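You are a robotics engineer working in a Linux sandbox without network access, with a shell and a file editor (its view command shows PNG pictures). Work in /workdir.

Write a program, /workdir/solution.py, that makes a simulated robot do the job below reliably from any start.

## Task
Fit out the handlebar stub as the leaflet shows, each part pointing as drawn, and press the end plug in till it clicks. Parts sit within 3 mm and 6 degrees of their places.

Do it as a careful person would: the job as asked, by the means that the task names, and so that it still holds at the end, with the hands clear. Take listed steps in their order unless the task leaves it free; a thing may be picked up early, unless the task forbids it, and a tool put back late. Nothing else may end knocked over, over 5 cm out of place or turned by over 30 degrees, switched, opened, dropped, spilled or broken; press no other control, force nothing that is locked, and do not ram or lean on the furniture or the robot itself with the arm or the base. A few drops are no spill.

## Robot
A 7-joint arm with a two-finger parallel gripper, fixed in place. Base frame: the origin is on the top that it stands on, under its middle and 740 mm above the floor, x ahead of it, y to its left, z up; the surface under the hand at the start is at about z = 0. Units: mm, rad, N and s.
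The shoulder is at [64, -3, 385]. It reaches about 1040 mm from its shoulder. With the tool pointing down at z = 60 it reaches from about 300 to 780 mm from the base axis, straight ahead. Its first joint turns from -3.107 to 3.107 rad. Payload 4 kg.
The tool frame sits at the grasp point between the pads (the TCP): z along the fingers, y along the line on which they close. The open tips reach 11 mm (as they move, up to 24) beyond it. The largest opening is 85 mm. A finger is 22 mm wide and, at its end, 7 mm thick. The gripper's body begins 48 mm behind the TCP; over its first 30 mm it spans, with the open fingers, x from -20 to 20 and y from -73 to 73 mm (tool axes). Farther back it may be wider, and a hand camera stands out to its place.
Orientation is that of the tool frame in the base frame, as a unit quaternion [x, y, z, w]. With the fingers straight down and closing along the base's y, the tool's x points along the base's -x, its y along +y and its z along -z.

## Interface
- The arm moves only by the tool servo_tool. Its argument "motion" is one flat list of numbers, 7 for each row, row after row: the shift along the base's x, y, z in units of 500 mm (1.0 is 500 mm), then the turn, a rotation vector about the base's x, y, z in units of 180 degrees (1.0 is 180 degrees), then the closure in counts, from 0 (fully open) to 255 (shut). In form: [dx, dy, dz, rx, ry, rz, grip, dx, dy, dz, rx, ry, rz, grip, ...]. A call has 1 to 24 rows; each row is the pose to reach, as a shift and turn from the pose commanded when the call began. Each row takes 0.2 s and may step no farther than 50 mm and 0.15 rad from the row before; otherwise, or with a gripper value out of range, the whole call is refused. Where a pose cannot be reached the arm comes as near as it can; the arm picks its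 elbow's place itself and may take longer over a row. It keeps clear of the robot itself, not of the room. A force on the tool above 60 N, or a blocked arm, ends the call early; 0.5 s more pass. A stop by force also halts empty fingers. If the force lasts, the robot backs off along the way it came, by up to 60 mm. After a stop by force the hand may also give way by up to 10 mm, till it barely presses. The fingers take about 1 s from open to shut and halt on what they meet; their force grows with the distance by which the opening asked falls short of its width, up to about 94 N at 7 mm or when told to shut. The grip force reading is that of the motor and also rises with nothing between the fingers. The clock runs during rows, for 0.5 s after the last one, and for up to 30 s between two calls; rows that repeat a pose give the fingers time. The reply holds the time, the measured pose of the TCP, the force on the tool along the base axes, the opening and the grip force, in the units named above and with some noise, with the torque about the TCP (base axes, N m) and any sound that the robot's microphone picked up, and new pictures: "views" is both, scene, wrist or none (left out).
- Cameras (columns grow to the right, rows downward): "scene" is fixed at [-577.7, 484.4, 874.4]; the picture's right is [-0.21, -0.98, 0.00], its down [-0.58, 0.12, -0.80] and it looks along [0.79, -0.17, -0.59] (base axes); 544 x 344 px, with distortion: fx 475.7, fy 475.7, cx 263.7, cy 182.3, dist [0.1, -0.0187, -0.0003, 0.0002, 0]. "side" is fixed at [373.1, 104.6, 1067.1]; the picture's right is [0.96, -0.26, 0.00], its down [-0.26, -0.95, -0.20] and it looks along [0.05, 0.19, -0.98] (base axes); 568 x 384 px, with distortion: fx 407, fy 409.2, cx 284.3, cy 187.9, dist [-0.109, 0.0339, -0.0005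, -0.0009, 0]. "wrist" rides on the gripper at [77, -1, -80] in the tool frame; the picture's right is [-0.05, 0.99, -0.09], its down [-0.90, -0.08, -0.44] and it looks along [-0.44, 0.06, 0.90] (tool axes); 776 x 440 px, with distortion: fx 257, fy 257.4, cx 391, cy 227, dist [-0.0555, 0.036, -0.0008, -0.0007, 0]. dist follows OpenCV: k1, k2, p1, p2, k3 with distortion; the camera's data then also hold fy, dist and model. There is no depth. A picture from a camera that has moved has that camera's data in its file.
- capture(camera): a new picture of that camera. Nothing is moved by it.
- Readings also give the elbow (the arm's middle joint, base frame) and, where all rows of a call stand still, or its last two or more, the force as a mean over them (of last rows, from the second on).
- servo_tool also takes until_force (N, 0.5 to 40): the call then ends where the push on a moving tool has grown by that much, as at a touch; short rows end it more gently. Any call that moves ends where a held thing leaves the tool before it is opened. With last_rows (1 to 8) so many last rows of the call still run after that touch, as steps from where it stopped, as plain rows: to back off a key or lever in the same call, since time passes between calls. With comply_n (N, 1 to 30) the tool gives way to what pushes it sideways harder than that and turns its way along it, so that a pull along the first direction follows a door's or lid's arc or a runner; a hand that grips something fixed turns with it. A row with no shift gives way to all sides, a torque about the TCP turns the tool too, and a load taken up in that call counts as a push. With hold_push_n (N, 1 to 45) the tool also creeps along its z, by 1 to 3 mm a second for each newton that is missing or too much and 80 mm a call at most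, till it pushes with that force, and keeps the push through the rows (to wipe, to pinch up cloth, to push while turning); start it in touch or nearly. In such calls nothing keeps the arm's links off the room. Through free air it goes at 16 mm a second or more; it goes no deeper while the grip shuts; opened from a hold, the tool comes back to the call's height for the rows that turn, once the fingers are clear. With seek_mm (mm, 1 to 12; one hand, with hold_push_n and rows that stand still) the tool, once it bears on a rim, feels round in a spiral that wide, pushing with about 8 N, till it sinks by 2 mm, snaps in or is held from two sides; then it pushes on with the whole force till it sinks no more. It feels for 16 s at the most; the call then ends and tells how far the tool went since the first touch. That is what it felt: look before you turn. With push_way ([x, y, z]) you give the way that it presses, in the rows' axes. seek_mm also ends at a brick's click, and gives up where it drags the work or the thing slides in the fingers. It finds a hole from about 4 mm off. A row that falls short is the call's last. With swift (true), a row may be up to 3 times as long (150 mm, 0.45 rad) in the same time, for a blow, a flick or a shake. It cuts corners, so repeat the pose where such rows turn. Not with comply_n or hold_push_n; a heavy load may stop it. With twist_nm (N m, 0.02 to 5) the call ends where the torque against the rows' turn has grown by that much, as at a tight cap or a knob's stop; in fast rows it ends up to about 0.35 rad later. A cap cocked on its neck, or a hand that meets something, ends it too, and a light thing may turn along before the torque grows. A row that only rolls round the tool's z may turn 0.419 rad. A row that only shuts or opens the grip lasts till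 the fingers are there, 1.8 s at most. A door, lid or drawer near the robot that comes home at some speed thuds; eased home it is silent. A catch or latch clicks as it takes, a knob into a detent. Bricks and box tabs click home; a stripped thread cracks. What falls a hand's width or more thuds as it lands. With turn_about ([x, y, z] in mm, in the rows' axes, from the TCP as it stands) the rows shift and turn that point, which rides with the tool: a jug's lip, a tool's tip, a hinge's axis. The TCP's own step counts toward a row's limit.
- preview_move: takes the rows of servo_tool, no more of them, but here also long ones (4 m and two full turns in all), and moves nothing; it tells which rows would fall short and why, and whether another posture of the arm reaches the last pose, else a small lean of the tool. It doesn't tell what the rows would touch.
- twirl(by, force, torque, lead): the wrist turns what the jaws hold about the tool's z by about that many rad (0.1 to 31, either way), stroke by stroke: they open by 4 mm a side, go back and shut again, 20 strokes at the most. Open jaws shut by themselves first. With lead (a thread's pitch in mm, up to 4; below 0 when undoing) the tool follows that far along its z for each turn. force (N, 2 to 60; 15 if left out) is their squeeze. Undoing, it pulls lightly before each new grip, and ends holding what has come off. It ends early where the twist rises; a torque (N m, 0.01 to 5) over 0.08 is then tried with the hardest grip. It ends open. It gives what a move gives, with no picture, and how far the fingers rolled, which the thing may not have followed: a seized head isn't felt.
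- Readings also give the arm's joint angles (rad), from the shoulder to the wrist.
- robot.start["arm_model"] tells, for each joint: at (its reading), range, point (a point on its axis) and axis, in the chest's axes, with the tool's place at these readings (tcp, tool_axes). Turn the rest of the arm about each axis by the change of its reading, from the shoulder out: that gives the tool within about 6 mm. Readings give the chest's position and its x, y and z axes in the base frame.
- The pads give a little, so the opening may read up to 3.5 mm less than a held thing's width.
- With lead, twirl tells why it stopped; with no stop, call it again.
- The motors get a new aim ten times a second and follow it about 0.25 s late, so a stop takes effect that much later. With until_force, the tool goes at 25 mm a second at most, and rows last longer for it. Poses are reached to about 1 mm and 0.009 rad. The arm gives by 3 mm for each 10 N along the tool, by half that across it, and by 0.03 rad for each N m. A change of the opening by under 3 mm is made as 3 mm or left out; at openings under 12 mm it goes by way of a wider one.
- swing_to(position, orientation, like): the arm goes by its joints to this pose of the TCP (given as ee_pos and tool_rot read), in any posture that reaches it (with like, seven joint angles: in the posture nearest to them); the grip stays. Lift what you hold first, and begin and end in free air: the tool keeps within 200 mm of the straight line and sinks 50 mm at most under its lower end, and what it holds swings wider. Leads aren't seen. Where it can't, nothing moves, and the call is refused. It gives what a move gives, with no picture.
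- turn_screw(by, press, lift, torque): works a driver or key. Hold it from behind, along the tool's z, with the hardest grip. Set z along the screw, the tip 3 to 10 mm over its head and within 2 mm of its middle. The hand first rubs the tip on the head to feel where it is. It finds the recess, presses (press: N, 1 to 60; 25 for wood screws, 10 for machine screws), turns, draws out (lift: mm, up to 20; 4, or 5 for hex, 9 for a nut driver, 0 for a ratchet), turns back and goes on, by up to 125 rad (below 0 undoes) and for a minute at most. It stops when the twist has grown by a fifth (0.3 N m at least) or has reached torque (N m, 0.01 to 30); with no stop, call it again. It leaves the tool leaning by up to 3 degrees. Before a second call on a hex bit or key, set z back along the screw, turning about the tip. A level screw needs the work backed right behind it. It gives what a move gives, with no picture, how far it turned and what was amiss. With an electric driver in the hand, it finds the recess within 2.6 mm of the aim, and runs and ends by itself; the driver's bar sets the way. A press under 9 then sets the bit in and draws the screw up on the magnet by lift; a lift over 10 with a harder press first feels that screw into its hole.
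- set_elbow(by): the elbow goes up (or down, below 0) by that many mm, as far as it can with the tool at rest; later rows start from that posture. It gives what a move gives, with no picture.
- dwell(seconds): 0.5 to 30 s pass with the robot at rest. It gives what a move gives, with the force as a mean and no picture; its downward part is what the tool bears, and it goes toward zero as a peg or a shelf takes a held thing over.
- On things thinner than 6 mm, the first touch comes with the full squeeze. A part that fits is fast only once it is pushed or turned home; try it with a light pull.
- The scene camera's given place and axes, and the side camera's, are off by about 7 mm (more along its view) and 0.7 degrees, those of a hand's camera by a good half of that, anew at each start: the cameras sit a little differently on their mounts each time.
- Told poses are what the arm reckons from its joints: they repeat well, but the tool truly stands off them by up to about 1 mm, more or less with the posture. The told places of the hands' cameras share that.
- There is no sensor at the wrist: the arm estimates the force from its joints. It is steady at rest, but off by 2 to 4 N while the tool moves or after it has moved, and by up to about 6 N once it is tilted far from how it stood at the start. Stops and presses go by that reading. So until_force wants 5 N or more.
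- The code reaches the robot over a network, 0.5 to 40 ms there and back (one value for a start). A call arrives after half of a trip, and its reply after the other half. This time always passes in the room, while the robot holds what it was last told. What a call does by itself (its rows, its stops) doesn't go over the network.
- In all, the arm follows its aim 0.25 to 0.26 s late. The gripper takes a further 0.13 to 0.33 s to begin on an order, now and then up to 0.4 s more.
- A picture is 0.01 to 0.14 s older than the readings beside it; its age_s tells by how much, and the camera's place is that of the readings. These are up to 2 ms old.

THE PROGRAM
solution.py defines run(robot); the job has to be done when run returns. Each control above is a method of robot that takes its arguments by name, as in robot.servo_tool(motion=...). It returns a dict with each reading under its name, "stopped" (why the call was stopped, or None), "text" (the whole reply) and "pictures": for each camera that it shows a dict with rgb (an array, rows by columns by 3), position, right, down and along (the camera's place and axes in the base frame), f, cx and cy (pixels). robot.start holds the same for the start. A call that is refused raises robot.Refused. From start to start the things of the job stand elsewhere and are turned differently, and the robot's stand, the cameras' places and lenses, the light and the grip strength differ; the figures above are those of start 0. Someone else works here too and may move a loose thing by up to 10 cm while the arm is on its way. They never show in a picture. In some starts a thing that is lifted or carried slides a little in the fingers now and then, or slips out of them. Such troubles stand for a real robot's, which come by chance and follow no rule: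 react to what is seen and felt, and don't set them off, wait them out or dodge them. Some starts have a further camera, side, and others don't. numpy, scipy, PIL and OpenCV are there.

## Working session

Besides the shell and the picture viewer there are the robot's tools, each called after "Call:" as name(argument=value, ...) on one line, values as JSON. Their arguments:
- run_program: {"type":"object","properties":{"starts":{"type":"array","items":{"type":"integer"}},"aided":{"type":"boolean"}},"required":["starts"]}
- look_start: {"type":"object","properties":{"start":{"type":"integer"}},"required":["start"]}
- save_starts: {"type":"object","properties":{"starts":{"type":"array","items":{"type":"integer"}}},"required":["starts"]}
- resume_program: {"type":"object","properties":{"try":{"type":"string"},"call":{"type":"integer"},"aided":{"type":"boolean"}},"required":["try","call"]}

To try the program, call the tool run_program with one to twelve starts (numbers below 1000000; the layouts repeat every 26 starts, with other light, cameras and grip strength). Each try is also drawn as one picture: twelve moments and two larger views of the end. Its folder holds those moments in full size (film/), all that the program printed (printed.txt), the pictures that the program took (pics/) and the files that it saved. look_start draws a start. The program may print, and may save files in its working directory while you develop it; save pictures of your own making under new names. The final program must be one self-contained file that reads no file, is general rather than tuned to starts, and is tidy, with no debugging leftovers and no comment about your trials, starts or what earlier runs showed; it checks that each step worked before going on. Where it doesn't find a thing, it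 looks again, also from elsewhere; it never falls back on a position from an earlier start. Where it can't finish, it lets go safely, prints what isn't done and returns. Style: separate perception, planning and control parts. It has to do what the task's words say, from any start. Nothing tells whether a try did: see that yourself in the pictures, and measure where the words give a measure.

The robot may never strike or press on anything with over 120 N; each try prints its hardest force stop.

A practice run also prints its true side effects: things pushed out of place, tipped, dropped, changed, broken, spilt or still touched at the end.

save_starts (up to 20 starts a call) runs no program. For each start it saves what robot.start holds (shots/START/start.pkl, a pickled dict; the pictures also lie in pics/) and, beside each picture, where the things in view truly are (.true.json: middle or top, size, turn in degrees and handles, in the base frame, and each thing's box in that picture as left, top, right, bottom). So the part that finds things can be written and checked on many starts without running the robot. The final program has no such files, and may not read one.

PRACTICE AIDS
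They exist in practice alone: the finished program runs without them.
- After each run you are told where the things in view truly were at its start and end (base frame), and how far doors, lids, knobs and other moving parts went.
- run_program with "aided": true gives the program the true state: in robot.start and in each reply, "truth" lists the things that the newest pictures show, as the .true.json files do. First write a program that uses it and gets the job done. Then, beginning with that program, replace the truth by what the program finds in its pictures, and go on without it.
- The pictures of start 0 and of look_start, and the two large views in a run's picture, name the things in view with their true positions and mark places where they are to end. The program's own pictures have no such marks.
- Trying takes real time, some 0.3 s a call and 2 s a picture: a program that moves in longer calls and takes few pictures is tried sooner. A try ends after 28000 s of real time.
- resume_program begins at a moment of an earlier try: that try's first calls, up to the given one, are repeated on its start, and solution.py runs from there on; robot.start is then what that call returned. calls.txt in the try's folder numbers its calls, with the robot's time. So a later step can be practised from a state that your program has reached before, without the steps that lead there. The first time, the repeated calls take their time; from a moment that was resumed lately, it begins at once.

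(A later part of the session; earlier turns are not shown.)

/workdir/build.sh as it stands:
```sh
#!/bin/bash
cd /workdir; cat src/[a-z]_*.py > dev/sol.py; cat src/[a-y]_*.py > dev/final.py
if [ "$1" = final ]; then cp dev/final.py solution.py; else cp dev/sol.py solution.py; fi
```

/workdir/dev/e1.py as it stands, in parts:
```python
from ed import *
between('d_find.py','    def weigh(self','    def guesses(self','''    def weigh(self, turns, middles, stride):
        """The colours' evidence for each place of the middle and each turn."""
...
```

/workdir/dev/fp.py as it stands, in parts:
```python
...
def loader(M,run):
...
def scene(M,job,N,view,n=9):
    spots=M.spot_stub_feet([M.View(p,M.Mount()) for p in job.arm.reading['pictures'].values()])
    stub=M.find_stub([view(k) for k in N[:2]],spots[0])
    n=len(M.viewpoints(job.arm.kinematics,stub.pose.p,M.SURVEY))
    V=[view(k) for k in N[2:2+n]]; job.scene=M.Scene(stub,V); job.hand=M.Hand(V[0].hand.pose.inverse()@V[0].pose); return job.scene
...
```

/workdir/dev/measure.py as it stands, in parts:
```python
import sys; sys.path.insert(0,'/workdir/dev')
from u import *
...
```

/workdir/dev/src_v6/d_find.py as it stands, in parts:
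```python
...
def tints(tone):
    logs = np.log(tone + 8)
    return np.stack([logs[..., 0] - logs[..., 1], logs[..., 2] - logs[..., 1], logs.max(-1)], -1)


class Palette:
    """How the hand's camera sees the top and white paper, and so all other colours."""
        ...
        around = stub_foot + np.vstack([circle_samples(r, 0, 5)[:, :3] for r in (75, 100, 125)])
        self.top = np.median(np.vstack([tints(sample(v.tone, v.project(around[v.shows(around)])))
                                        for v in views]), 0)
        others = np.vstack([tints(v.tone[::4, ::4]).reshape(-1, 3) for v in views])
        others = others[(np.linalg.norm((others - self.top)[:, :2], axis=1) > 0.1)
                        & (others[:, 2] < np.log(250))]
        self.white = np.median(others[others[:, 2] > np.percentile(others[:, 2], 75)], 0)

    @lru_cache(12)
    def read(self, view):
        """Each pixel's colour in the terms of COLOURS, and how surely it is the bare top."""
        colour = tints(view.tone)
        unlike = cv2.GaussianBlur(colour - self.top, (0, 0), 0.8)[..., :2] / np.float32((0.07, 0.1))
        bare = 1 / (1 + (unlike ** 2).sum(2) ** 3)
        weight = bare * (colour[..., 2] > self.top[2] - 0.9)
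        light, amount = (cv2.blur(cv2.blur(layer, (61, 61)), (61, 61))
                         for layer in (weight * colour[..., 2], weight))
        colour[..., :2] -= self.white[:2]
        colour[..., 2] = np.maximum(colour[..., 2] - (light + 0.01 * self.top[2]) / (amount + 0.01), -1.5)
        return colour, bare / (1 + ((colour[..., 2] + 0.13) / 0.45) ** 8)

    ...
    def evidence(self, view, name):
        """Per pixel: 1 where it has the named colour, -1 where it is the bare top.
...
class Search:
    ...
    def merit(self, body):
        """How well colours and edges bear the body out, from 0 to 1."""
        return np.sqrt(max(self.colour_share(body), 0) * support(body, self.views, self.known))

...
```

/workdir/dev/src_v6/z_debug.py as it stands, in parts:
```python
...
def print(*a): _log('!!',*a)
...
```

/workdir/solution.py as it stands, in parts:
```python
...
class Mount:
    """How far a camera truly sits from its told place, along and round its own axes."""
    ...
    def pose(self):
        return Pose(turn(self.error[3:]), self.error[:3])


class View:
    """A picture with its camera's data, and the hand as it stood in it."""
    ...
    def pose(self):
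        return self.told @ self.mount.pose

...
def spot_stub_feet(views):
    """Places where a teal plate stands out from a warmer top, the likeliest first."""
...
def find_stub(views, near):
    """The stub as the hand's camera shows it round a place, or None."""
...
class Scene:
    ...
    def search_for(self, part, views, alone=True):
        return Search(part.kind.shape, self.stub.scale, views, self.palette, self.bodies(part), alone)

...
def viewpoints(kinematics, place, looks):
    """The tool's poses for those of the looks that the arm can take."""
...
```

```bash
cd /workdir; python - <<'EOF'
import sys
sys.path.insert(0,'/workdir/dev'); from ed import *
sub('d_find.py', '''    @lru_cache(12)
    def read(self, view):
''', '''    def unclipped(self, tone):
        """The tones with each burnt-out channel as high as it would be on white paper."""
        cast = np.exp(np.float32((self.white[0], 0, self.white[1])))
        return np.where(tone > 248, (tone / cast).max(2, keepdims=True) * cast, tone)

    @lru_cache(12)
    def read(self, view):
''')
sub('d_find.py', '''        colour[..., :2] -= self.white[:2]
''', '''        colour = tints(self.unclipped(view.tone))
        colour[..., :2] -= self.white[:2]
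''')
EOF
./build.sh final; cp solution.py dev/final_v7.py; cp dev/final_v6.py solution.py; cd dev; cat > t125.py <<'EOF'
from fp import *
import final_v7 as M
from final_v7 import *
for run in sys.argv[1:]:
    job,N,view=loader(M,run); sc=scene(M,job,N,view)
    V=[view(n) for n in N[2:11]]; out=[]
    un=Palette.unclipped
    for f in (lambda s,t:t, un):
        Palette.unclipped=f; Palette.read.cache_clear(); Palette.evidence.cache_clear()
        out.append([sc.search_for(p,V).merit(p.body) if p.body else 0 for p in sc.parts])
    print(run, ' '.join(f"{p.kind.name.split()[-1]} {a:.2f}>{b:.2f}{'' if p.body and p.upright else '!'}" for p,a,b in zip(sc.parts,*out)), flush=True)
EOF
(timeout 400 python t125.py 116_start188 116_start185 116_start186 116_start187 117_start189 117_start190 113_start174 114_start179 > /tmp/c1.txt 2>&1 & timeout 400 python t125.py 117_start191 117_start192 118_start193 118_start194 118_start195 118_start196 113_start184 114_start181 > /tmp/c2.txt 2>&1; wait); cat /tmp/c1.txt /tmp/c2.txt
```

```text
116_start188 shifter 0.58>0.58 lever 0.54>0.56 bell 0.60>0.60 ring 0.81>0.81 grip 0.79>0.79 ring 0.58>0.58 end 0.74>0.74 plug 0.32>0.63
116_start185 shifter 0.54>0.54 lever 0.60>0.60 bell 0.65>0.65 ring 0.81>0.81 grip 0.80>0.80 ring 0.73>0.73 end 0.70>0.70 plug 0.66>0.66
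116_start186 shifter 0.61>0.61 lever 0.59>0.60 bell 0.49>0.49 ring 0.76>0.76 grip 0.80>0.80 ring 0.70>0.70 end 0.66>0.66 plug 0.71>0.73
116_start187 shifter 0.56>0.56 lever 0.59>0.59 bell 0.57>0.57 ring 0.79>0.79 grip 0.77>0.77 ring 0.78>0.78 end 0.70>0.70 plug 0.79>0.79
Traceback (most recent call last):
  File "/workdir/dev/t125.py", line 5, in <module>
    job,N,view=loader(M,run); sc=scene(M,job,N,view)
                                 ~~~~~^^^^^^^^^^^^^^
  File "/workdir/dev/fp.py", line 16, in scene
    n=len(M.viewpoints(job.arm.kinematics,stub.pose.p,M.SURVEY))
                                          ^^^^^^^^^
AttributeError: 'NoneType' object has no attribute 'pose'
117_start191 shifter 0.55>0.55 lever 0.51>0.51 bell 0.58>0.58 ring 0.77>0.77 grip 0.76>0.76 ring 0.62>0.62 end 0.72>0.72 plug 0.68>0.68
117_start192 shifter 0.57>0.57 lever 0.59>0.59 bell 0.53>0.53 ring 0.67>0.67 grip 0.74>0.74 ring 0.62>0.62 end 0.74>0.74 plug 0.84>0.84
118_start193 shifter 0.58>0.58 lever 0.51>0.51 bell 0.58>0.58 ring 0.77>0.77 grip 0.81>0.81 ring 0.72>0.72 end 0.71>0.71 plug 0.73>0.73
118_start194 shifter 0.62>0.62 lever 0.63>0.64 bell 0.56>0.56 ring 0.75>0.75 grip 0.81>0.81 ring 0.72>0.72 end 0.64>0.64 plug 0.75>0.75
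118_start195 shifter 0.58>0.58 lever 0.57>0.57 bell 0.63>0.63 ring 0.78>0.78 grip 0.82>0.82 ring 0.76>0.76 end 0.68>0.68 plug 0.69>0.69
118_start196 shifter 0.63>0.63 lever 0.58>0.58 bell 0.59>0.59 ring 0.80>0.80 grip 0.79>0.79 ring 0.77>0.77 end 0.68>0.68 plug 0.74>0.74
113_start184 shifter 0.62>0.62 lever 0.59>0.59 bell 0.67>0.67 ring 0.84>0.84 grip 0.86>0.86 ring 0.72>0.72 end 0.70>0.70 plug 0.51>0.63
114_start181 shifter 0.60>0.60 lever 0.57>0.60 bell 0.63>0.63 ring 0.73>0.73 grip 0.80>0.80 ring 0.72>0.72 end 0.74>0.74 plug 0.58>0.79
```

```bash
cd /workdir/dev; cmp ../solution.py final_v6.py && echo solution=v6; cat > t126.py <<'EOF'
from fp import *
import final_v6, final_v7
for M in (final_v6, final_v7):
    job,N,view=loader(M,'117_start189')
    spots=M.spot_stub_feet([M.View(p,M.Mount()) for p in job.arm.reading['pictures'].values()])
    i=0
    for s in spots[:3]:
        n=len(M.viewpoints(job.arm.kinematics,s,M.FIRST_LOOKS))
        stub=M.find_stub([view(k) for k in N[i:i+n]],s) if n else None; i+=n
        print(M.__name__, s.round(), n, stub and stub.pose.p.round(1), flush=True)
        if stub: break
EOF
(timeout 300 python t126.py > /tmp/c1.txt 2>&1 & timeout 300 python t125.py 117_start190 113_start174 114_start179 > /tmp/c2.txt 2>&1; wait); cat /tmp/c1.txt /tmp/c2.txt; diff final_v6.py final_v7.py
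```

```text
solution=v6
final_v6 [138. 780.   3.] 2 None
final_v6 [ 276. -282.    3.] 2 [ 277.2 -288.7   -1.3]
final_v7 [138. 780.   3.] 2 None
final_v7 [ 276. -282.    3.] 2 [ 277.2 -288.7   -1.3]
117_start190 shifter 0.64>0.64 lever 0.66>0.66 bell 0.58>0.58 ring 0.79>0.79 grip 0.85>0.85 ring 0.74>0.74 end 0.71>0.71 plug 0.74>0.75
Traceback (most recent call last):
  File "/workdir/dev/t125.py", line 5, in <module>
    job,N,view=loader(M,run); sc=scene(M,job,N,view)
                                 ~~~~~^^^^^^^^^^^^^^
  File "/workdir/dev/fp.py", line 16, in scene
    n=len(M.viewpoints(job.arm.kinematics,stub.pose.p,M.SURVEY))
                                          ^^^^^^^^^
AttributeError: 'NoneType' object has no attribute 'pose'
974a975,979
>     def unclipped(self, tone):
>         """The tones with each burnt-out channel as high as it would be on white paper."""
>         cast = np.exp(np.float32((self.white[0], 0, self.white[1])))
>         return np.where(tone > 248, (tone / cast).max(2, keepdims=True) * cast, tone)
> 
983a989
>         colour = tints(self.unclipped(view.tone))
```

```bash
cd /workdir/dev; sed -i "s/117_start189/113_start174/" t126.py; timeout 200 python t126.py; cd ..; cp dev/final_v7.py solution.py; cp -r src dev/src_v7; awk 'length>116' solution.py; grep -nE "debug|truth|imwrite|pickle|[^_.a-z]open\(" solution.py; pgrep -af "t12[0-9].py"
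```

```text
final_v6 [-384.  150.    3.] 0 None
final_v6 [456. 246.   3.] 2 [459.1 247.2 -20.5]
final_v7 [-384.  150.    3.] 0 None
final_v7 [456. 246.   3.] 2 [459.1 247.2 -20.5]
```

Call:
run_program(starts=[197,198,199,200])

```text
start 197: the program ran to its end; ended at 958 s after 399 calls; force stops 0; side effects: none; picture: runs/121_start197/film.png
truly, at the start (base frame, mm): gear shifter middle [740.0, -262.0, 0.0], turned -13.0 degrees; brake lever middle [498.0, 96.0, 44.0], turned -103.0 degrees; brass bell middle [558.0, -203.0, 12.0], turned 30.0 degrees; lock ring middle [464.0, -229.0, -2.0], turned -38.0 degrees; rubber grip middle [392.0, 112.0, 39.0], turned -58.0 degrees; lock ring middle [376.0, -281.0, -2.0], turned 78.0 degrees; blue bar end middle [411.0, -53.0, 4.0], turned 36.0 degrees; end plug middle [614.0, -112.0, 4.0], turned -92.0 degrees; brass thumb nut middle [273.0, 76.0, 106.0], turned -47.0 degrees; clamping flange middle [273.0, 76.0, 93.0], turned -47.0 degrees; felt wheel middle [273.0, 76.0, 79.0], turned -47.0 degrees; worn wheel middle [273.0, 76.0, 61.0], turned -47.0 degrees
truly, at the end (base frame, mm): gear shifter middle [460.0, -108.0, 21.0], turned -47.0 degrees; brake lever middle [494.0, -143.0, 79.0], turned -45.0 degrees; brass bell middle [470.0, -137.0, 63.0], turned -47.0 degrees; lock ring middle [480.0, -128.0, 163.0], turned 51.0 degrees; rubber grip middle [480.0, -128.0, 112.0], turned 96.0 degrees; lock ring middle [480.0, -128.0, 60.0], turned -172.0 degrees; blue bar end middle [510.0, -161.0, 179.0], turned -47.0 degrees; end plug middle [480.0, -128.0, 191.0], turned -63.0 degrees; brass thumb nut middle [273.0, 76.0, 106.0], turned -47.0 degrees; clamping flange middle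 [273.0, 76.0, 93.0], turned -47.0 degrees; felt wheel middle [273.0, 76.0, 79.0], turned -47.0 degrees; worn wheel middle [273.0, 76.0, 61.0], turned -47.0 degrees; handlebar leaflet middle [793.0, -11.0, 123.0], turned -47.0 degrees
All parts are fitted and the plug has clicked.

start 198: the program ran to its end; ended at 1262 s after 506 calls; force stops 0; side effects: none; picture: runs/121_start198/film.png
truly, at the start (base frame, mm): gear shifter middle [202.0, 675.0, 2.0], turned 105.0 degrees; brake lever middle [114.0, 467.0, 46.0], turned -5.0 degrees; brass bell middle [367.0, 790.0, 15.0], turned -101.0 degrees; lock ring middle [-18.0, 538.0, 0.0], turned 122.0 degrees; rubber grip middle [86.0, 373.0, 42.0], turned -104.0 degrees; lock ring middle [361.0, 469.0, 0.0], turned 102.0 degrees; blue bar end middle [283.0, 382.0, 7.0], turned 50.0 degrees; end plug middle [303.0, 526.0, 7.0], turned -171.0 degrees; brass thumb nut middle [-19.0, 319.0, 98.0], turned 43.0 degrees; clamping flange middle [-19.0, 319.0, 86.0], turned 43.0 degrees; felt wheel middle [-19.0, 319.0, 73.0], turned 43.0 degrees; worn wheel middle [-19.0, 319.0, 57.0], turned 43.0 degrees; arbor shaft middle [-19.0, 319.0, 54.0], turned 43.0 degrees
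truly, at the end (base frame, mm): gear shifter middle [167.0, 505.0, 24.0], turned 43.0 degrees; brake lever middle [202.0, 538.0, 81.0], turned 43.0 degrees; brass bell middle [195.0, 515.0, 65.0], turned 43.0 degrees; lock ring middle [187.0, 524.0, 165.0], turned 165.0 degrees; rubber grip middle [187.0, 524.0, 114.0], turned -154.0 degrees; lock ring middle [186.0, 524.0, 63.0], turned -149.0 degrees; blue bar end middle [219.0, 554.0, 180.0], turned 43.0 degrees; end plug middle [187.0, 524.0, 192.0], turned -38.0 degrees; brass thumb nut middle [-19.0, 319.0, 98.0], turned 43.0 degrees; clamping flange middle [-19.0, 319.0, 86.0], turned 43.0 degrees; felt wheel middle [-19.0, 319.0, 73.0], turned 43.0 degrees; worn wheel middle [-19.0, 319.0, 57.0], turned 43.0 degrees; arbor shaft middle [-19.0, 319.0, 54.0], turned 43.0 degrees; handlebar leaflet middle [84.0, 842.0, 128.0], turned 43.0 degrees
Step 3, bell: things aren't where they were.
All parts are fitted and the plug has clicked.

start 199: the program ran to its end; ended at 1642 s after 620 calls; force stops 0; side effects: stub bell on the floor; picture: runs/121_start199/film.png
truly, at the start (base frame, mm): gear shifter middle [781.0, 123.0, 0.0], turned -54.0 degrees; brake lever middle [501.0, 192.0, 42.0], turned -33.0 degrees; brass bell middle [544.0, 108.0, 12.0], turned -87.0 degrees; lock ring middle [468.0, 357.0, -2.0], turned 19.0 degrees; rubber grip middle [388.0, 355.0, 37.0], turned -163.0 degrees; lock ring middle [597.0, 303.0, -2.0], turned 158.0 degrees; blue bar end middle [629.0, 221.0, 4.0], turned 50.0 degrees; end plug middle [431.0, 249.0, 4.0], turned -5.0 degrees; brass thumb nut middle [229.0, 257.0, 110.0], turned -2.0 degrees; clamping flange middle [229.0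, 257.0, 96.0], turned -2.0 degrees; felt wheel middle [229.0, 257.0, 82.0], turned -2.0 degrees; worn wheel middle [229.0, 257.0, 63.0], turned -2.0 degrees; arbor shaft middle [229.0, 257.0, 60.0], turned -2.0 degrees; arbor leaflet middle [121.0, 581.0, 137.0], turned -2.0 degrees; scrap tray middle [57.0, 379.0, 7.0], turned 3.0 degrees
truly, at the end (base frame, mm): gear shifter middle [493.0, 258.0, 20.0], turned -3.0 degrees; brake lever middle [540.0, 255.0, 75.0], turned -2.0 degrees; brass bell middle [-67.0, -838.0, -728.0], turned -170.0 degrees; lock ring middle [468.0, 357.0, -2.0], turned 19.0 degrees; rubber grip middle [388.0, 355.0, 37.0], turned -163.0 degrees; lock ring middle [597.0, 303.0, -2.0], turned 158.0 degrees; blue bar end middle [629.0, 221.0, 4.0], turned 50.0 degrees; end plug middle [370.0, 155.0, 4.0], turned 55.0 degrees
Step 3, bell: it isn't in the fingers as it was taken.
Step 3, bell: it slipped out of the fingers.
Step 3, bell: it wasn't found on the top.
Step 3, bell: it wasn't found on the top.
Step 3, bell: it wasn't found on the top.
Stopped: too many tries failed.
Not done: the bell isn't fitted; the lock ring isn't fitted; the rubber grip isn't fitted; the lock ring isn't fitted; the bar end isn't fitted; the end plug isn't fitted.

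start 200: the program ran to its end; ended at 1489 s after 607 calls; force stops 0; side effects: none; picture: runs/121_start200/film.png
truly, at the start (base frame, mm): gear shifter middle [429.0, 142.0, -3.0], turned 25.0 degrees; brake lever middle [662.0, 149.0, 42.0], turned 164.0 degrees; brass bell middle [537.0, 269.0, 10.0], turned 21.0 degrees; lock ring middle [704.0, 386.0, -4.0], turned 11.0 degrees; rubber grip middle [342.0, 249.0, 37.0], turned 107.0 degrees; lock ring middle [338.0, 328.0, -4.0], turned -78.0 degrees; blue bar end middle [800.0, 218.0, 2.0], turned -53.0 degrees; end plug middle [296.0, 67.0, 2.0], turned 56.0 degrees
truly, at the end (base frame, mm): gear shifter middle [431.0, 247.0, 19.0], turned 2.0 degrees; brake lever middle [479.0, 248.0, 77.0], turned 2.0 degrees; brass bell middle [459.0, 235.0, 60.0], turned 3.0 degrees; lock ring middle [459.0, 248.0, 160.0], turned 55.0 degrees; rubber grip middle [459.0, 248.0, 109.0], turned 67.0 degrees; lock ring middle [459.0, 248.0, 58.0], turned -155.0 degrees; blue bar end middle [503.0, 249.0, 176.0], turned 2.0 degrees; end plug middle [459.0, 248.0, 188.0], turned 58.0 degrees; brass thumb nut middle [169.0, 229.0, 103.0], turned 2.0 degrees; clamping flange middle [169.0, 229.0, 89.0], turned 2.0 degrees; felt wheel middle [169.0, 229.0, 76.0], turned 2.0 degrees; worn wheel middle [169.0, 229.0, 57.0], turned 2.0 degrees; arbor shaft middle [169.0, 229.0, 54.0], turned 2.0 degrees; handlebar leaflet middle [612.0, 550.0, 115.0], turned 7.0 degrees
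Step 1, gear shifter: things aren't where they were.
Step 3, bell: it slipped out of the fingers.
Step 5, rubber grip: it slipped out of the fingers.
Step 6, lock ring: it slipped out of the fingers.
All parts are fitted and the plug has clicked.
```

Call:
run_program(starts=[201,202,203,204])

```text
start 201: the program ran to its end; ended at 1298 s after 514 calls; force stops 0; side effects: none; picture: runs/122_start201/film.png
truly, at the start (base frame, mm): gear shifter middle [438.0, 400.0, 2.0], turned 114.0 degrees; brake lever middle [481.0, 175.0, 50.0], turned 28.0 degrees; brass bell middle [684.0, 324.0, 16.0], turned 137.0 degrees; lock ring middle [555.0, 349.0, 0.0], turned 23.0 degrees; rubber grip middle [593.0, 193.0, 45.0], turned 165.0 degrees; lock ring middle [521.0, 108.0, 0.0], turned -130.0 degrees; blue bar end middle [327.0, 268.0, 7.0], turned -134.0 degrees; end plug middle [660.0, 201.0, 7.0], turned -128.0 degrees; brass thumb nut middle [196.0, 236.0, 106.0], turned 3.0 degrees; clamping flange middle [196.0, 236.0, 93.0], turned 3.0 degrees; arbor leaflet middle [59.0, 548.0, 121.0], turned 3.0 degrees; felt wheel middle [196.0, 236.0, 79.0], turned 3.0 degrees; worn wheel middle [196.0, 236.0, 61.0], turned 3.0 degrees; arbor shaft middle [196.0, 236.0, 58.0], turned 3.0 degrees; scrap tray middle [0.0, 345.0, 8.0], turned 17.0 degrees; new wheel middle [97.0, 208.0, 4.0], turned 43.0 degrees
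truly, at the end (base frame, mm): gear shifter middle [455.0, 260.0, 26.0], turned 3.0 degrees; brake lever middle [507.0, 263.0, 89.0], turned 2.0 degrees; brass bell middle [486.0, 248.0, 71.0], turned 4.0 degrees; lock ring middle [485.0, 262.0, 181.0], turned 72.0 degrees; rubber grip middle [485.0, 262.0, 125.0], turned 47.0 degrees; lock ring middle [485.0, 262.0, 68.0], turned 99.0 degrees; blue bar end middle [533.0, 265.0, 198.0], turned 4.0 degrees; end plug middle [485.0, 262.0, 211.0], turned -141.0 degrees; brass thumb nut middle [196.0, 236.0, 106.0], turned 3.0 degrees; clamping flange middle [196.0, 236.0, 93.0], turned 3.0 degrees; felt wheel middle [196.0, 236.0, 79.0], turned 3.0 degrees; worn wheel middle [196.0, 236.0, 61.0], turned 3.0 degrees; handlebar leaflet middle [564.0, 570.0, 121.0], turned 2.0 degrees
Step 6, lock ring: things aren't where they were.
Step 8, end plug: it slipped out of the fingers.
All parts are fitted and the plug has clicked.

start 202: the program ran to its end; ended at 1015 s after 414 calls; force stops 1, the hardest at 60 N; side effects: none; picture: runs/122_start202/film.png
truly, at the start (base frame, mm): gear shifter middle [707.0, -315.0, 2.0], turned 131.0 degrees; brake lever middle [510.0, -220.0, 47.0], turned 150.0 degrees; brass bell middle [523.0, -342.0, 15.0], turned 146.0 degrees; lock ring middle [403.0, -83.0, 0.0], turned -43.0 degrees; rubber grip middle [532.0, 33.0, 42.0], turned 149.0 degrees; lock ring middle [404.0, 58.0, 0.0], turned 151.0 degrees; blue bar end middle [633.0, -163.0, 7.0], turned 136.0 degrees; end plug middle [354.0, -197.0, 7.0], turned -107.0 degrees; brass thumb nut middle [264.0, 87.0, 102.0], turned -42.0 degrees; clamping flange middle [264.0, 87.0, 90.0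], turned -42.0 degrees; felt wheel middle [264.0, 87.0, 77.0], turned -42.0 degrees; arbor leaflet middle [387.0, 405.0, 124.0], turned -42.0 degrees; worn wheel middle [264.0, 87.0, 59.0], turned -42.0 degrees; arbor shaft middle [264.0, 87.0, 56.0], turned -42.0 degrees
truly, at the end (base frame, mm): gear shifter middle [466.0, -81.0, 24.0], turned -41.0 degrees; brake lever middle [502.0, -112.0, 82.0], turned -42.0 degrees; brass bell middle [478.0, -108.0, 66.0], turned -42.0 degrees; lock ring middle [487.0, -99.0, 167.0], turned 80.0 degrees; rubber grip middle [487.0, -99.0, 115.0], turned 81.0 degrees; lock ring middle [487.0, -99.0, 63.0], turned -99.0 degrees; blue bar end middle [520.0, -128.0, 183.0], turned -41.0 degrees; end plug middle [487.0, -99.0, 195.0], turned -133.0 degrees; brass thumb nut middle [264.0, 87.0, 102.0], turned -42.0 degrees; clamping flange middle [264.0, 87.0, 90.0], turned -42.0 degrees; felt wheel middle [264.0, 87.0, 77.0], turned -42.0 degrees; worn wheel middle [264.0, 87.0, 59.0], turned -42.0 degrees; handlebar leaflet middle [779.0, 42.0, 124.0], turned -43.0 degrees
Step 1, gear shifter: things aren't where they were.
All parts are fitted and the plug has clicked.

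start 203: the program ran to its end; ended at 1173 s after 452 calls; force stops 0; side effects: none; picture: runs/122_start203/film.png
truly, at the start (base frame, mm): gear shifter middle [512.0, 561.0, 4.0], turned -67.0 degrees; brake lever middle [318.0, 493.0, 53.0], turned 145.0 degrees; brass bell middle [333.0, 592.0, 17.0], turned -93.0 degrees; lock ring middle [556.0, 446.0, 2.0], turned -74.0 degrees; rubber grip middle [359.0, 351.0, 48.0], turned -112.0 degrees; lock ring middle [498.0, 647.0, 2.0], turned -27.0 degrees; blue bar end middle [215.0, 434.0, 9.0], turned 117.0 degrees; end plug middle [477.0, 414.0, 9.0], turned -24.0 degrees; brass thumb nut middle [196.0, 330.0, 105.0], turned 42.0 degrees
truly, at the end (base frame, mm): gear shifter middle [382.0, 511.0, 28.0], turned 43.0 degrees; brake lever middle [421.0, 547.0, 92.0], turned 43.0 degrees; brass bell middle [414.0, 521.0, 73.0], turned 43.0 degrees; lock ring middle [405.0, 532.0, 71.0], turned -168.0 degrees; rubber grip middle [405.0, 532.0, 127.0], turned -93.0 degrees; lock ring middle [405.0, 532.0, 184.0], turned -72.0 degrees; blue bar end middle [441.0, 565.0, 202.0], turned 43.0 degrees; end plug middle [405.0, 532.0, 215.0], turned -26.0 degrees; brass thumb nut middle [196.0, 330.0, 105.0], turned 42.0 degrees; clamping flange middle [196.0, 330.0, 93.0], turned 42.0 degrees; felt wheel middle [196.0, 330.0, 79.0], turned 42.0 degrees; worn wheel middle [196.0, 330.0, 61.0], turned 42.0 degrees; arbor shaft middle [196.0, 330.0, 59.0], turned 42.0 degrees; handlebar leaflet middle [329.0, 807.0, 120.0], turned 44.0 degrees
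All parts are fitted and the plug has clicked.

start 204: the program ran to its end; ended at 998 s after 417 calls; force stops 0; side effects: none; picture: runs/122_start204/film.png
truly, at the start (base frame, mm): gear shifter middle [648.0, 197.0, -3.0], turned -42.0 degrees; brake lever middle [636.0, -39.0, 40.0], turned 163.0 degrees; brass bell middle [644.0, 278.0, 9.0], turned 163.0 degrees; lock ring middle [341.0, 155.0, -5.0], turned 111.0 degrees; rubber grip middle [432.0, 309.0, 36.0], turned 26.0 degrees; lock ring middle [648.0, 123.0, -5.0], turned 33.0 degrees; blue bar end middle [440.0, 94.0, 2.0], turned 122.0 degrees; end plug middle [379.0, 269.0, 2.0], turned -163.0 degrees; brass thumb nut middle [215.0, 208.0, 101.0], turned -6.0 degrees; clamping flange middle [215.0, 208.0, 88.0], turned -6.0 degrees; felt wheel middle [215.0, 208.0, 74.0], turned -6.0 degrees; worn wheel middle [215.0, 208.0, 56.0], turned -6.0 degrees; arbor shaft middle [215.0, 208.0, 53.0], turned -6.0 degrees
truly, at the end (base frame, mm): gear shifter middle [477.0, 192.0, 18.0], turned -6.0 degrees; brake lever middle [524.0, 188.0, 75.0], turned -6.0 degrees; brass bell middle [503.0, 178.0, 59.0], turned -6.0 degrees; lock ring middle [504.0, 190.0, 157.0], turned -11.0 degrees; rubber grip middle [504.0, 190.0, 106.0], turned -41.0 degrees; lock ring middle [504.0, 190.0, 56.0], turned -83.0 degrees; blue bar end middle [547.0, 186.0, 172.0], turned -5.0 degrees; end plug middle [504.0, 190.0, 183.0], turned -108.0 degrees; brass thumb nut middle [215.0, 208.0, 101.0], turned -6.0 degrees; clamping flange middle [215.0, 208.0, 88.0], turned -6.0 degrees; felt wheel middle [215.0, 208.0, 74.0], turned -6.0 degrees; worn wheel middle [215.0, 208.0, 56.0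], turned -6.0 degrees; arbor shaft middle [215.0, 208.0, 53.0], turned -6.0 degrees; handlebar leaflet middle [729.0, 449.0, 116.0], turned 1.0 degrees
Step 7, bar end: things aren't where they were.
All parts are fitted and the plug has clicked.
```

Call:
run_program(starts=[205,206,207,208])

```text
start 205: the program ran to its end; ended at 990 s after 400 calls; force stops 0; side effects: none; picture: runs/123_start205/film.png
truly, at the start (base frame, mm): gear shifter middle [636.0, 398.0, 5.0], turned -4.0 degrees; brake lever middle [514.0, 174.0, 51.0], turned -85.0 degrees; brass bell middle [464.0, 462.0, 18.0], turned -55.0 degrees; lock ring middle [382.0, 395.0, 3.0], turned -177.0 degrees; rubber grip middle [298.0, 392.0, 46.0], turned 113.0 degrees; lock ring middle [314.0, 188.0, 3.0], turned 150.0 degrees; blue bar end middle [599.0, 247.0, 10.0], turned -102.0 degrees; end plug middle [488.0, 294.0, 10.0], turned 139.0 degrees; brass thumb nut middle [141.0, 263.0, 103.0], turned 2.0 degrees; clamping flange middle [141.0, 263.0, 90.0], turned 2.0 degrees
truly, at the end (base frame, mm): gear shifter middle [402.0, 282.0, 28.0], turned 2.0 degrees; brake lever middle [451.0, 284.0, 88.0], turned 2.0 degrees; brass bell middle [431.0, 271.0, 71.0], turned 2.0 degrees; lock ring middle [430.0, 283.0, 175.0], turned -174.0 degrees; rubber grip middle [430.0, 283.0, 122.0], turned 10.0 degrees; lock ring middle [430.0, 283.0, 68.0], turned 130.0 degrees; blue bar end middle [476.0, 285.0, 192.0], turned 3.0 degrees; end plug middle [430.0, 283.0, 203.0], turned 36.0 degrees; brass thumb nut middle [141.0, 263.0, 103.0], turned 2.0 degrees; clamping flange middle [141.0, 263.0, 90.0], turned 2.0 degrees; felt wheel middle [141.0, 263.0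, 78.0], turned 2.0 degrees; worn wheel middle [141.0, 263.0, 61.0], turned 2.0 degrees; handlebar leaflet middle [549.0, 596.0, 121.0], turned 2.0 degrees
All parts are fitted and the plug has clicked.

start 206: the program ran to its end; ended at 1032 s after 421 calls; force stops 0; side effects: none; picture: runs/123_start206/film.png
truly, at the start (base frame, mm): gear shifter middle [640.0, 256.0, 3.0], turned 123.0 degrees; brake lever middle [354.0, 311.0, 52.0], turned 141.0 degrees; brass bell middle [762.0, 280.0, 17.0], turned -48.0 degrees; lock ring middle [568.0, 283.0, 1.0], turned 11.0 degrees; rubber grip middle [636.0, 192.0, 47.0], turned 0.0 degrees; lock ring middle [741.0, 183.0, 1.0], turned -127.0 degrees; blue bar end middle [446.0, 329.0, 9.0], turned -107.0 degrees; end plug middle [415.0, 225.0, 8.0], turned -45.0 degrees; brass thumb nut middle [219.0, 216.0, 100.0], turned -4.0 degrees; clamping flange middle [219.0, 216.0, 88.0], turned -4.0 degrees; felt wheel middle [219.0, 216.0, 75.0], turned -4.0 degrees; worn wheel middle [219.0, 216.0, 58.0], turned -4.0 degrees; arbor shaft middle [219.0, 216.0, 55.0], turned -4.0 degrees; arbor leaflet middle [119.0, 541.0, 121.0], turned -4.0 degrees; scrap tray middle [23.0, 353.0, 10.0], turned -3.0 degrees
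truly, at the end (base frame, mm): gear shifter middle [479.0, 209.0, 27.0], turned -3.0 degrees; brake lever middle [531.0, 206.0, 91.0], turned -3.0 degrees; brass bell middle [508.0, 194.0, 73.0], turned -3.0 degrees; lock ring middle [509.0, 208.0, 183.0], turned -37.0 degrees; rubber grip middle [509.0, 208.0, 126.0], turned -180.0 degrees; lock ring middle [509.0, 208.0, 70.0], turned 99.0 degrees; blue bar end middle [558.0, 205.0, 200.0], turned -4.0 degrees; end plug middle [510.0, 208.0, 213.0], turned 27.0 degrees; brass thumb nut middle [219.0, 216.0, 100.0], turned -4.0 degrees; clamping flange middle [219.0, 216.0, 88.0], turned -4.0 degrees; felt wheel middle [219.0, 216.0, 75.0], turned -4.0 degrees; worn wheel middle [219.0, 216.0, 58.0], turned -4.0 degrees; handlebar leaflet middle [592.0, 500.0, 121.0], turned -4.0 degrees
Step 4, lock ring: things aren't where they were.
All parts are fitted and the plug has clicked.

start 207: the program ran to its end; ended at 1661 s after 663 calls; force stops 0; side effects: none; picture: runs/123_start207/film.png
truly, at the start (base frame, mm): gear shifter middle [558.0, 367.0, 6.0], turned -151.0 degrees; brake lever middle [202.0, 390.0, 50.0], turned 147.0 degrees; brass bell middle [549.0, 245.0, 19.0], turned 57.0 degrees; lock ring middle [369.0, 387.0, 4.0], turned 76.0 degrees; rubber grip middle [316.0, 166.0, 46.0], turned 84.0 degrees; lock ring middle [414.0, 291.0, 4.0], turned -122.0 degrees; blue bar end middle [510.0, 128.0, 11.0], turned -3.0 degrees; end plug middle [269.0, 435.0, 11.0], turned -35.0 degrees
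truly, at the end (base frame, mm): gear shifter middle [292.0, 281.0, 28.0], turned 2.0 degrees; brake lever middle [339.0, 282.0, 85.0], turned 1.0 degrees; brass bell middle [320.0, 269.0, 69.0], turned 3.0 degrees; lock ring middle [319.0, 282.0, 67.0], turned -147.0 degrees; rubber grip middle [319.0, 282.0, 118.0], turned 33.0 degrees; lock ring middle [319.0, 282.0, 169.0], turned -120.0 degrees; blue bar end middle [364.0, 283.0, 185.0], turned 2.0 degrees; end plug middle [319.0, 282.0, 196.0], turned 113.0 degrees; felt wheel middle [30.0, 263.0, 86.0], turned 2.0 degrees; handlebar leaflet middle [456.0, 605.0, 139.0], turned 2.0 degrees
Step 1, gear shifter: it didn't go onto the tube.
Step 3, bell: it slipped out of the fingers.
Step 3, bell: things aren't where they were.
Step 4, lock ring: it slid in the fingers.
Step 8, end plug: it slipped out of the fingers.
Step 8, end plug: it slipped out of the fingers.
All parts are fitted and the plug has clicked.

start 208: the program ran to its end; ended at 973 s after 395 calls; force stops 0; side effects: none; picture: runs/123_start208/film.png
truly, at the start (base frame, mm): gear shifter middle [436.0, 219.0, 7.0], turned 64.0 degrees; brake lever middle [479.0, 441.0, 50.0], turned -68.0 degrees; brass bell middle [288.0, 412.0, 19.0], turned -139.0 degrees; lock ring middle [657.0, 321.0, 5.0], turned -64.0 degrees; rubber grip middle [143.0, 333.0, 45.0], turned 31.0 degrees; lock ring middle [538.0, 163.0, 5.0], turned 38.0 degrees; blue bar end middle [617.0, 238.0, 11.0], turned 12.0 degrees; end plug middle [382.0, 394.0, 11.0], turned -112.0 degrees
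truly, at the end (base frame, mm): gear shifter middle [344.0, 319.0, 28.0], turned 3.0 degrees; brake lever middle [391.0, 322.0, 84.0], turned 6.0 degrees; brass bell middle [372.0, 308.0, 69.0], turned 4.0 degrees; lock ring middle [371.0, 320.0, 66.0], turned 139.0 degrees; rubber grip middle [371.0, 320.0, 116.0], turned -156.0 degrees; lock ring middle [371.0, 320.0, 167.0], turned -180.0 degrees; blue bar end middle [414.0, 325.0, 182.0], turned 6.0 degrees; end plug middle [371.0, 320.0, 193.0], turned 118.0 degrees; brass thumb nut middle [83.0, 282.0, 110.0], turned 6.0 degrees; clamping flange middle [83.0, 282.0, 97.0], turned 6.0 degrees; felt wheel middle [83.0, 282.0, 83.0], turned 6.0 degrees; worn wheel middle [83.0, 282.0, 65.0], turned 6.0 degrees; handlebar leaflet middle [461.0, 635.0, 136.0], turned 5.0 degrees; arbor shaft middle [83.0, 282.0, 62.0], turned 6.0 degrees
All parts are fitted and the plug has clicked.
```

```bash
cd /workdir && cmp solution.py dev/final_v7.py && echo same && python3 -c "import ast;ast.parse(open('solution.py').read());print('parses')" && wc -l solution.py && grep -nE "open\(|imwrite|truth|pickle|np\.load|np\.save" solution.py | head; ls runs/121_start199; cat runs/121_start199/printed.txt | tail -30
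```

```text
same
parses
2702 solution.py
calls.txt
film
film.png
pics
printed.txt
solution.py
Step 3, bell: it isn't in the fingers as it was taken.
Step 3, bell: it slipped out of the fingers.
Step 3, bell: it wasn't found on the top.
Step 3, bell: it wasn't found on the top.
Step 3, bell: it wasn't found on the top.
Stopped: too many tries failed.
Not done: the bell isn't fitted; the lock ring isn't fitted; the rubber grip isn't fitted; the lock ring isn't fitted; the bar end isn't fitted; the end plug isn't fitted.
```

View /workdir/runs/121_start199/film.png

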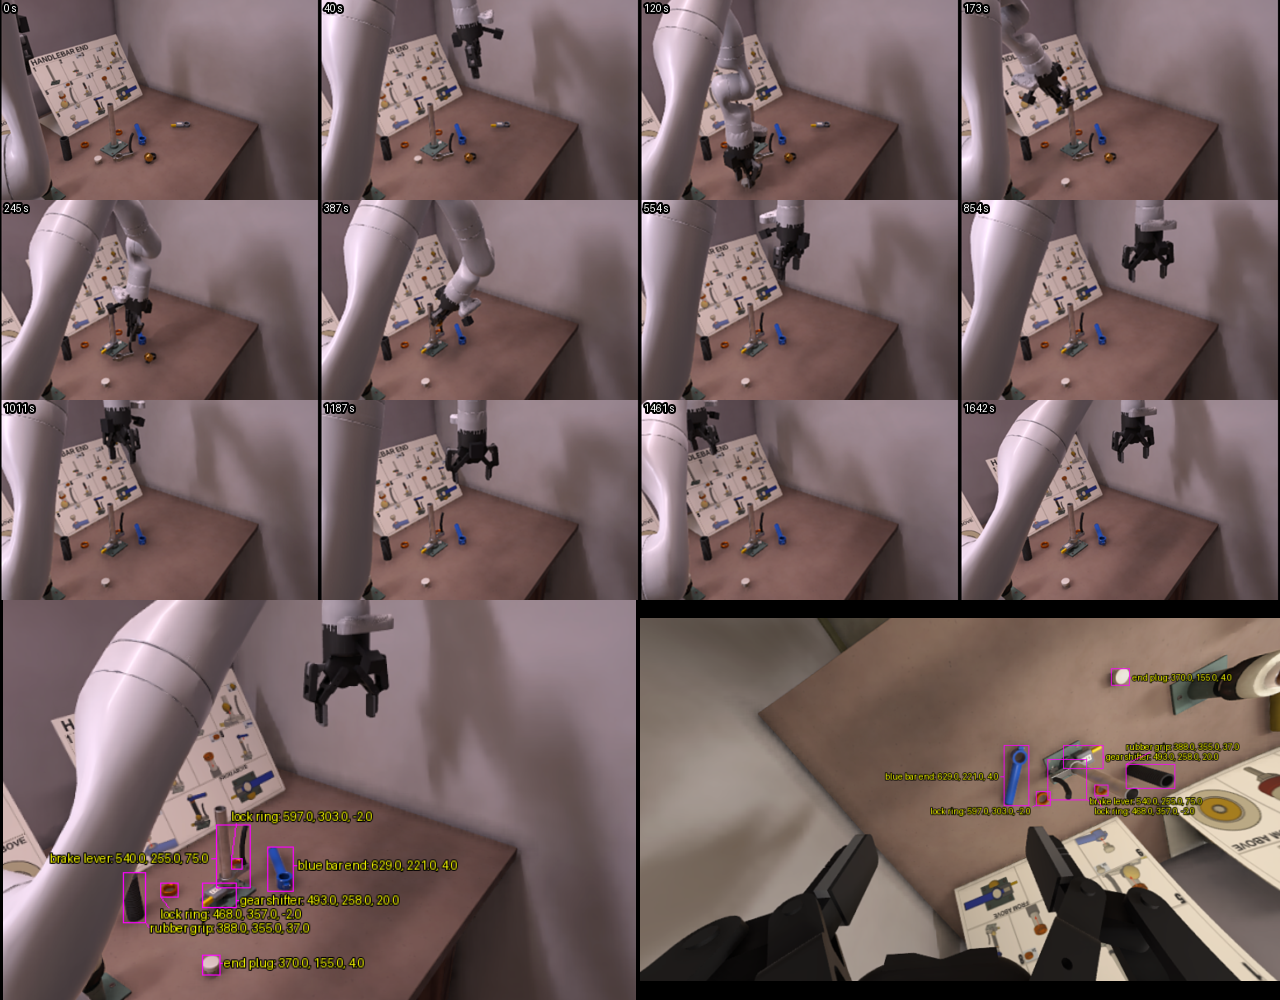

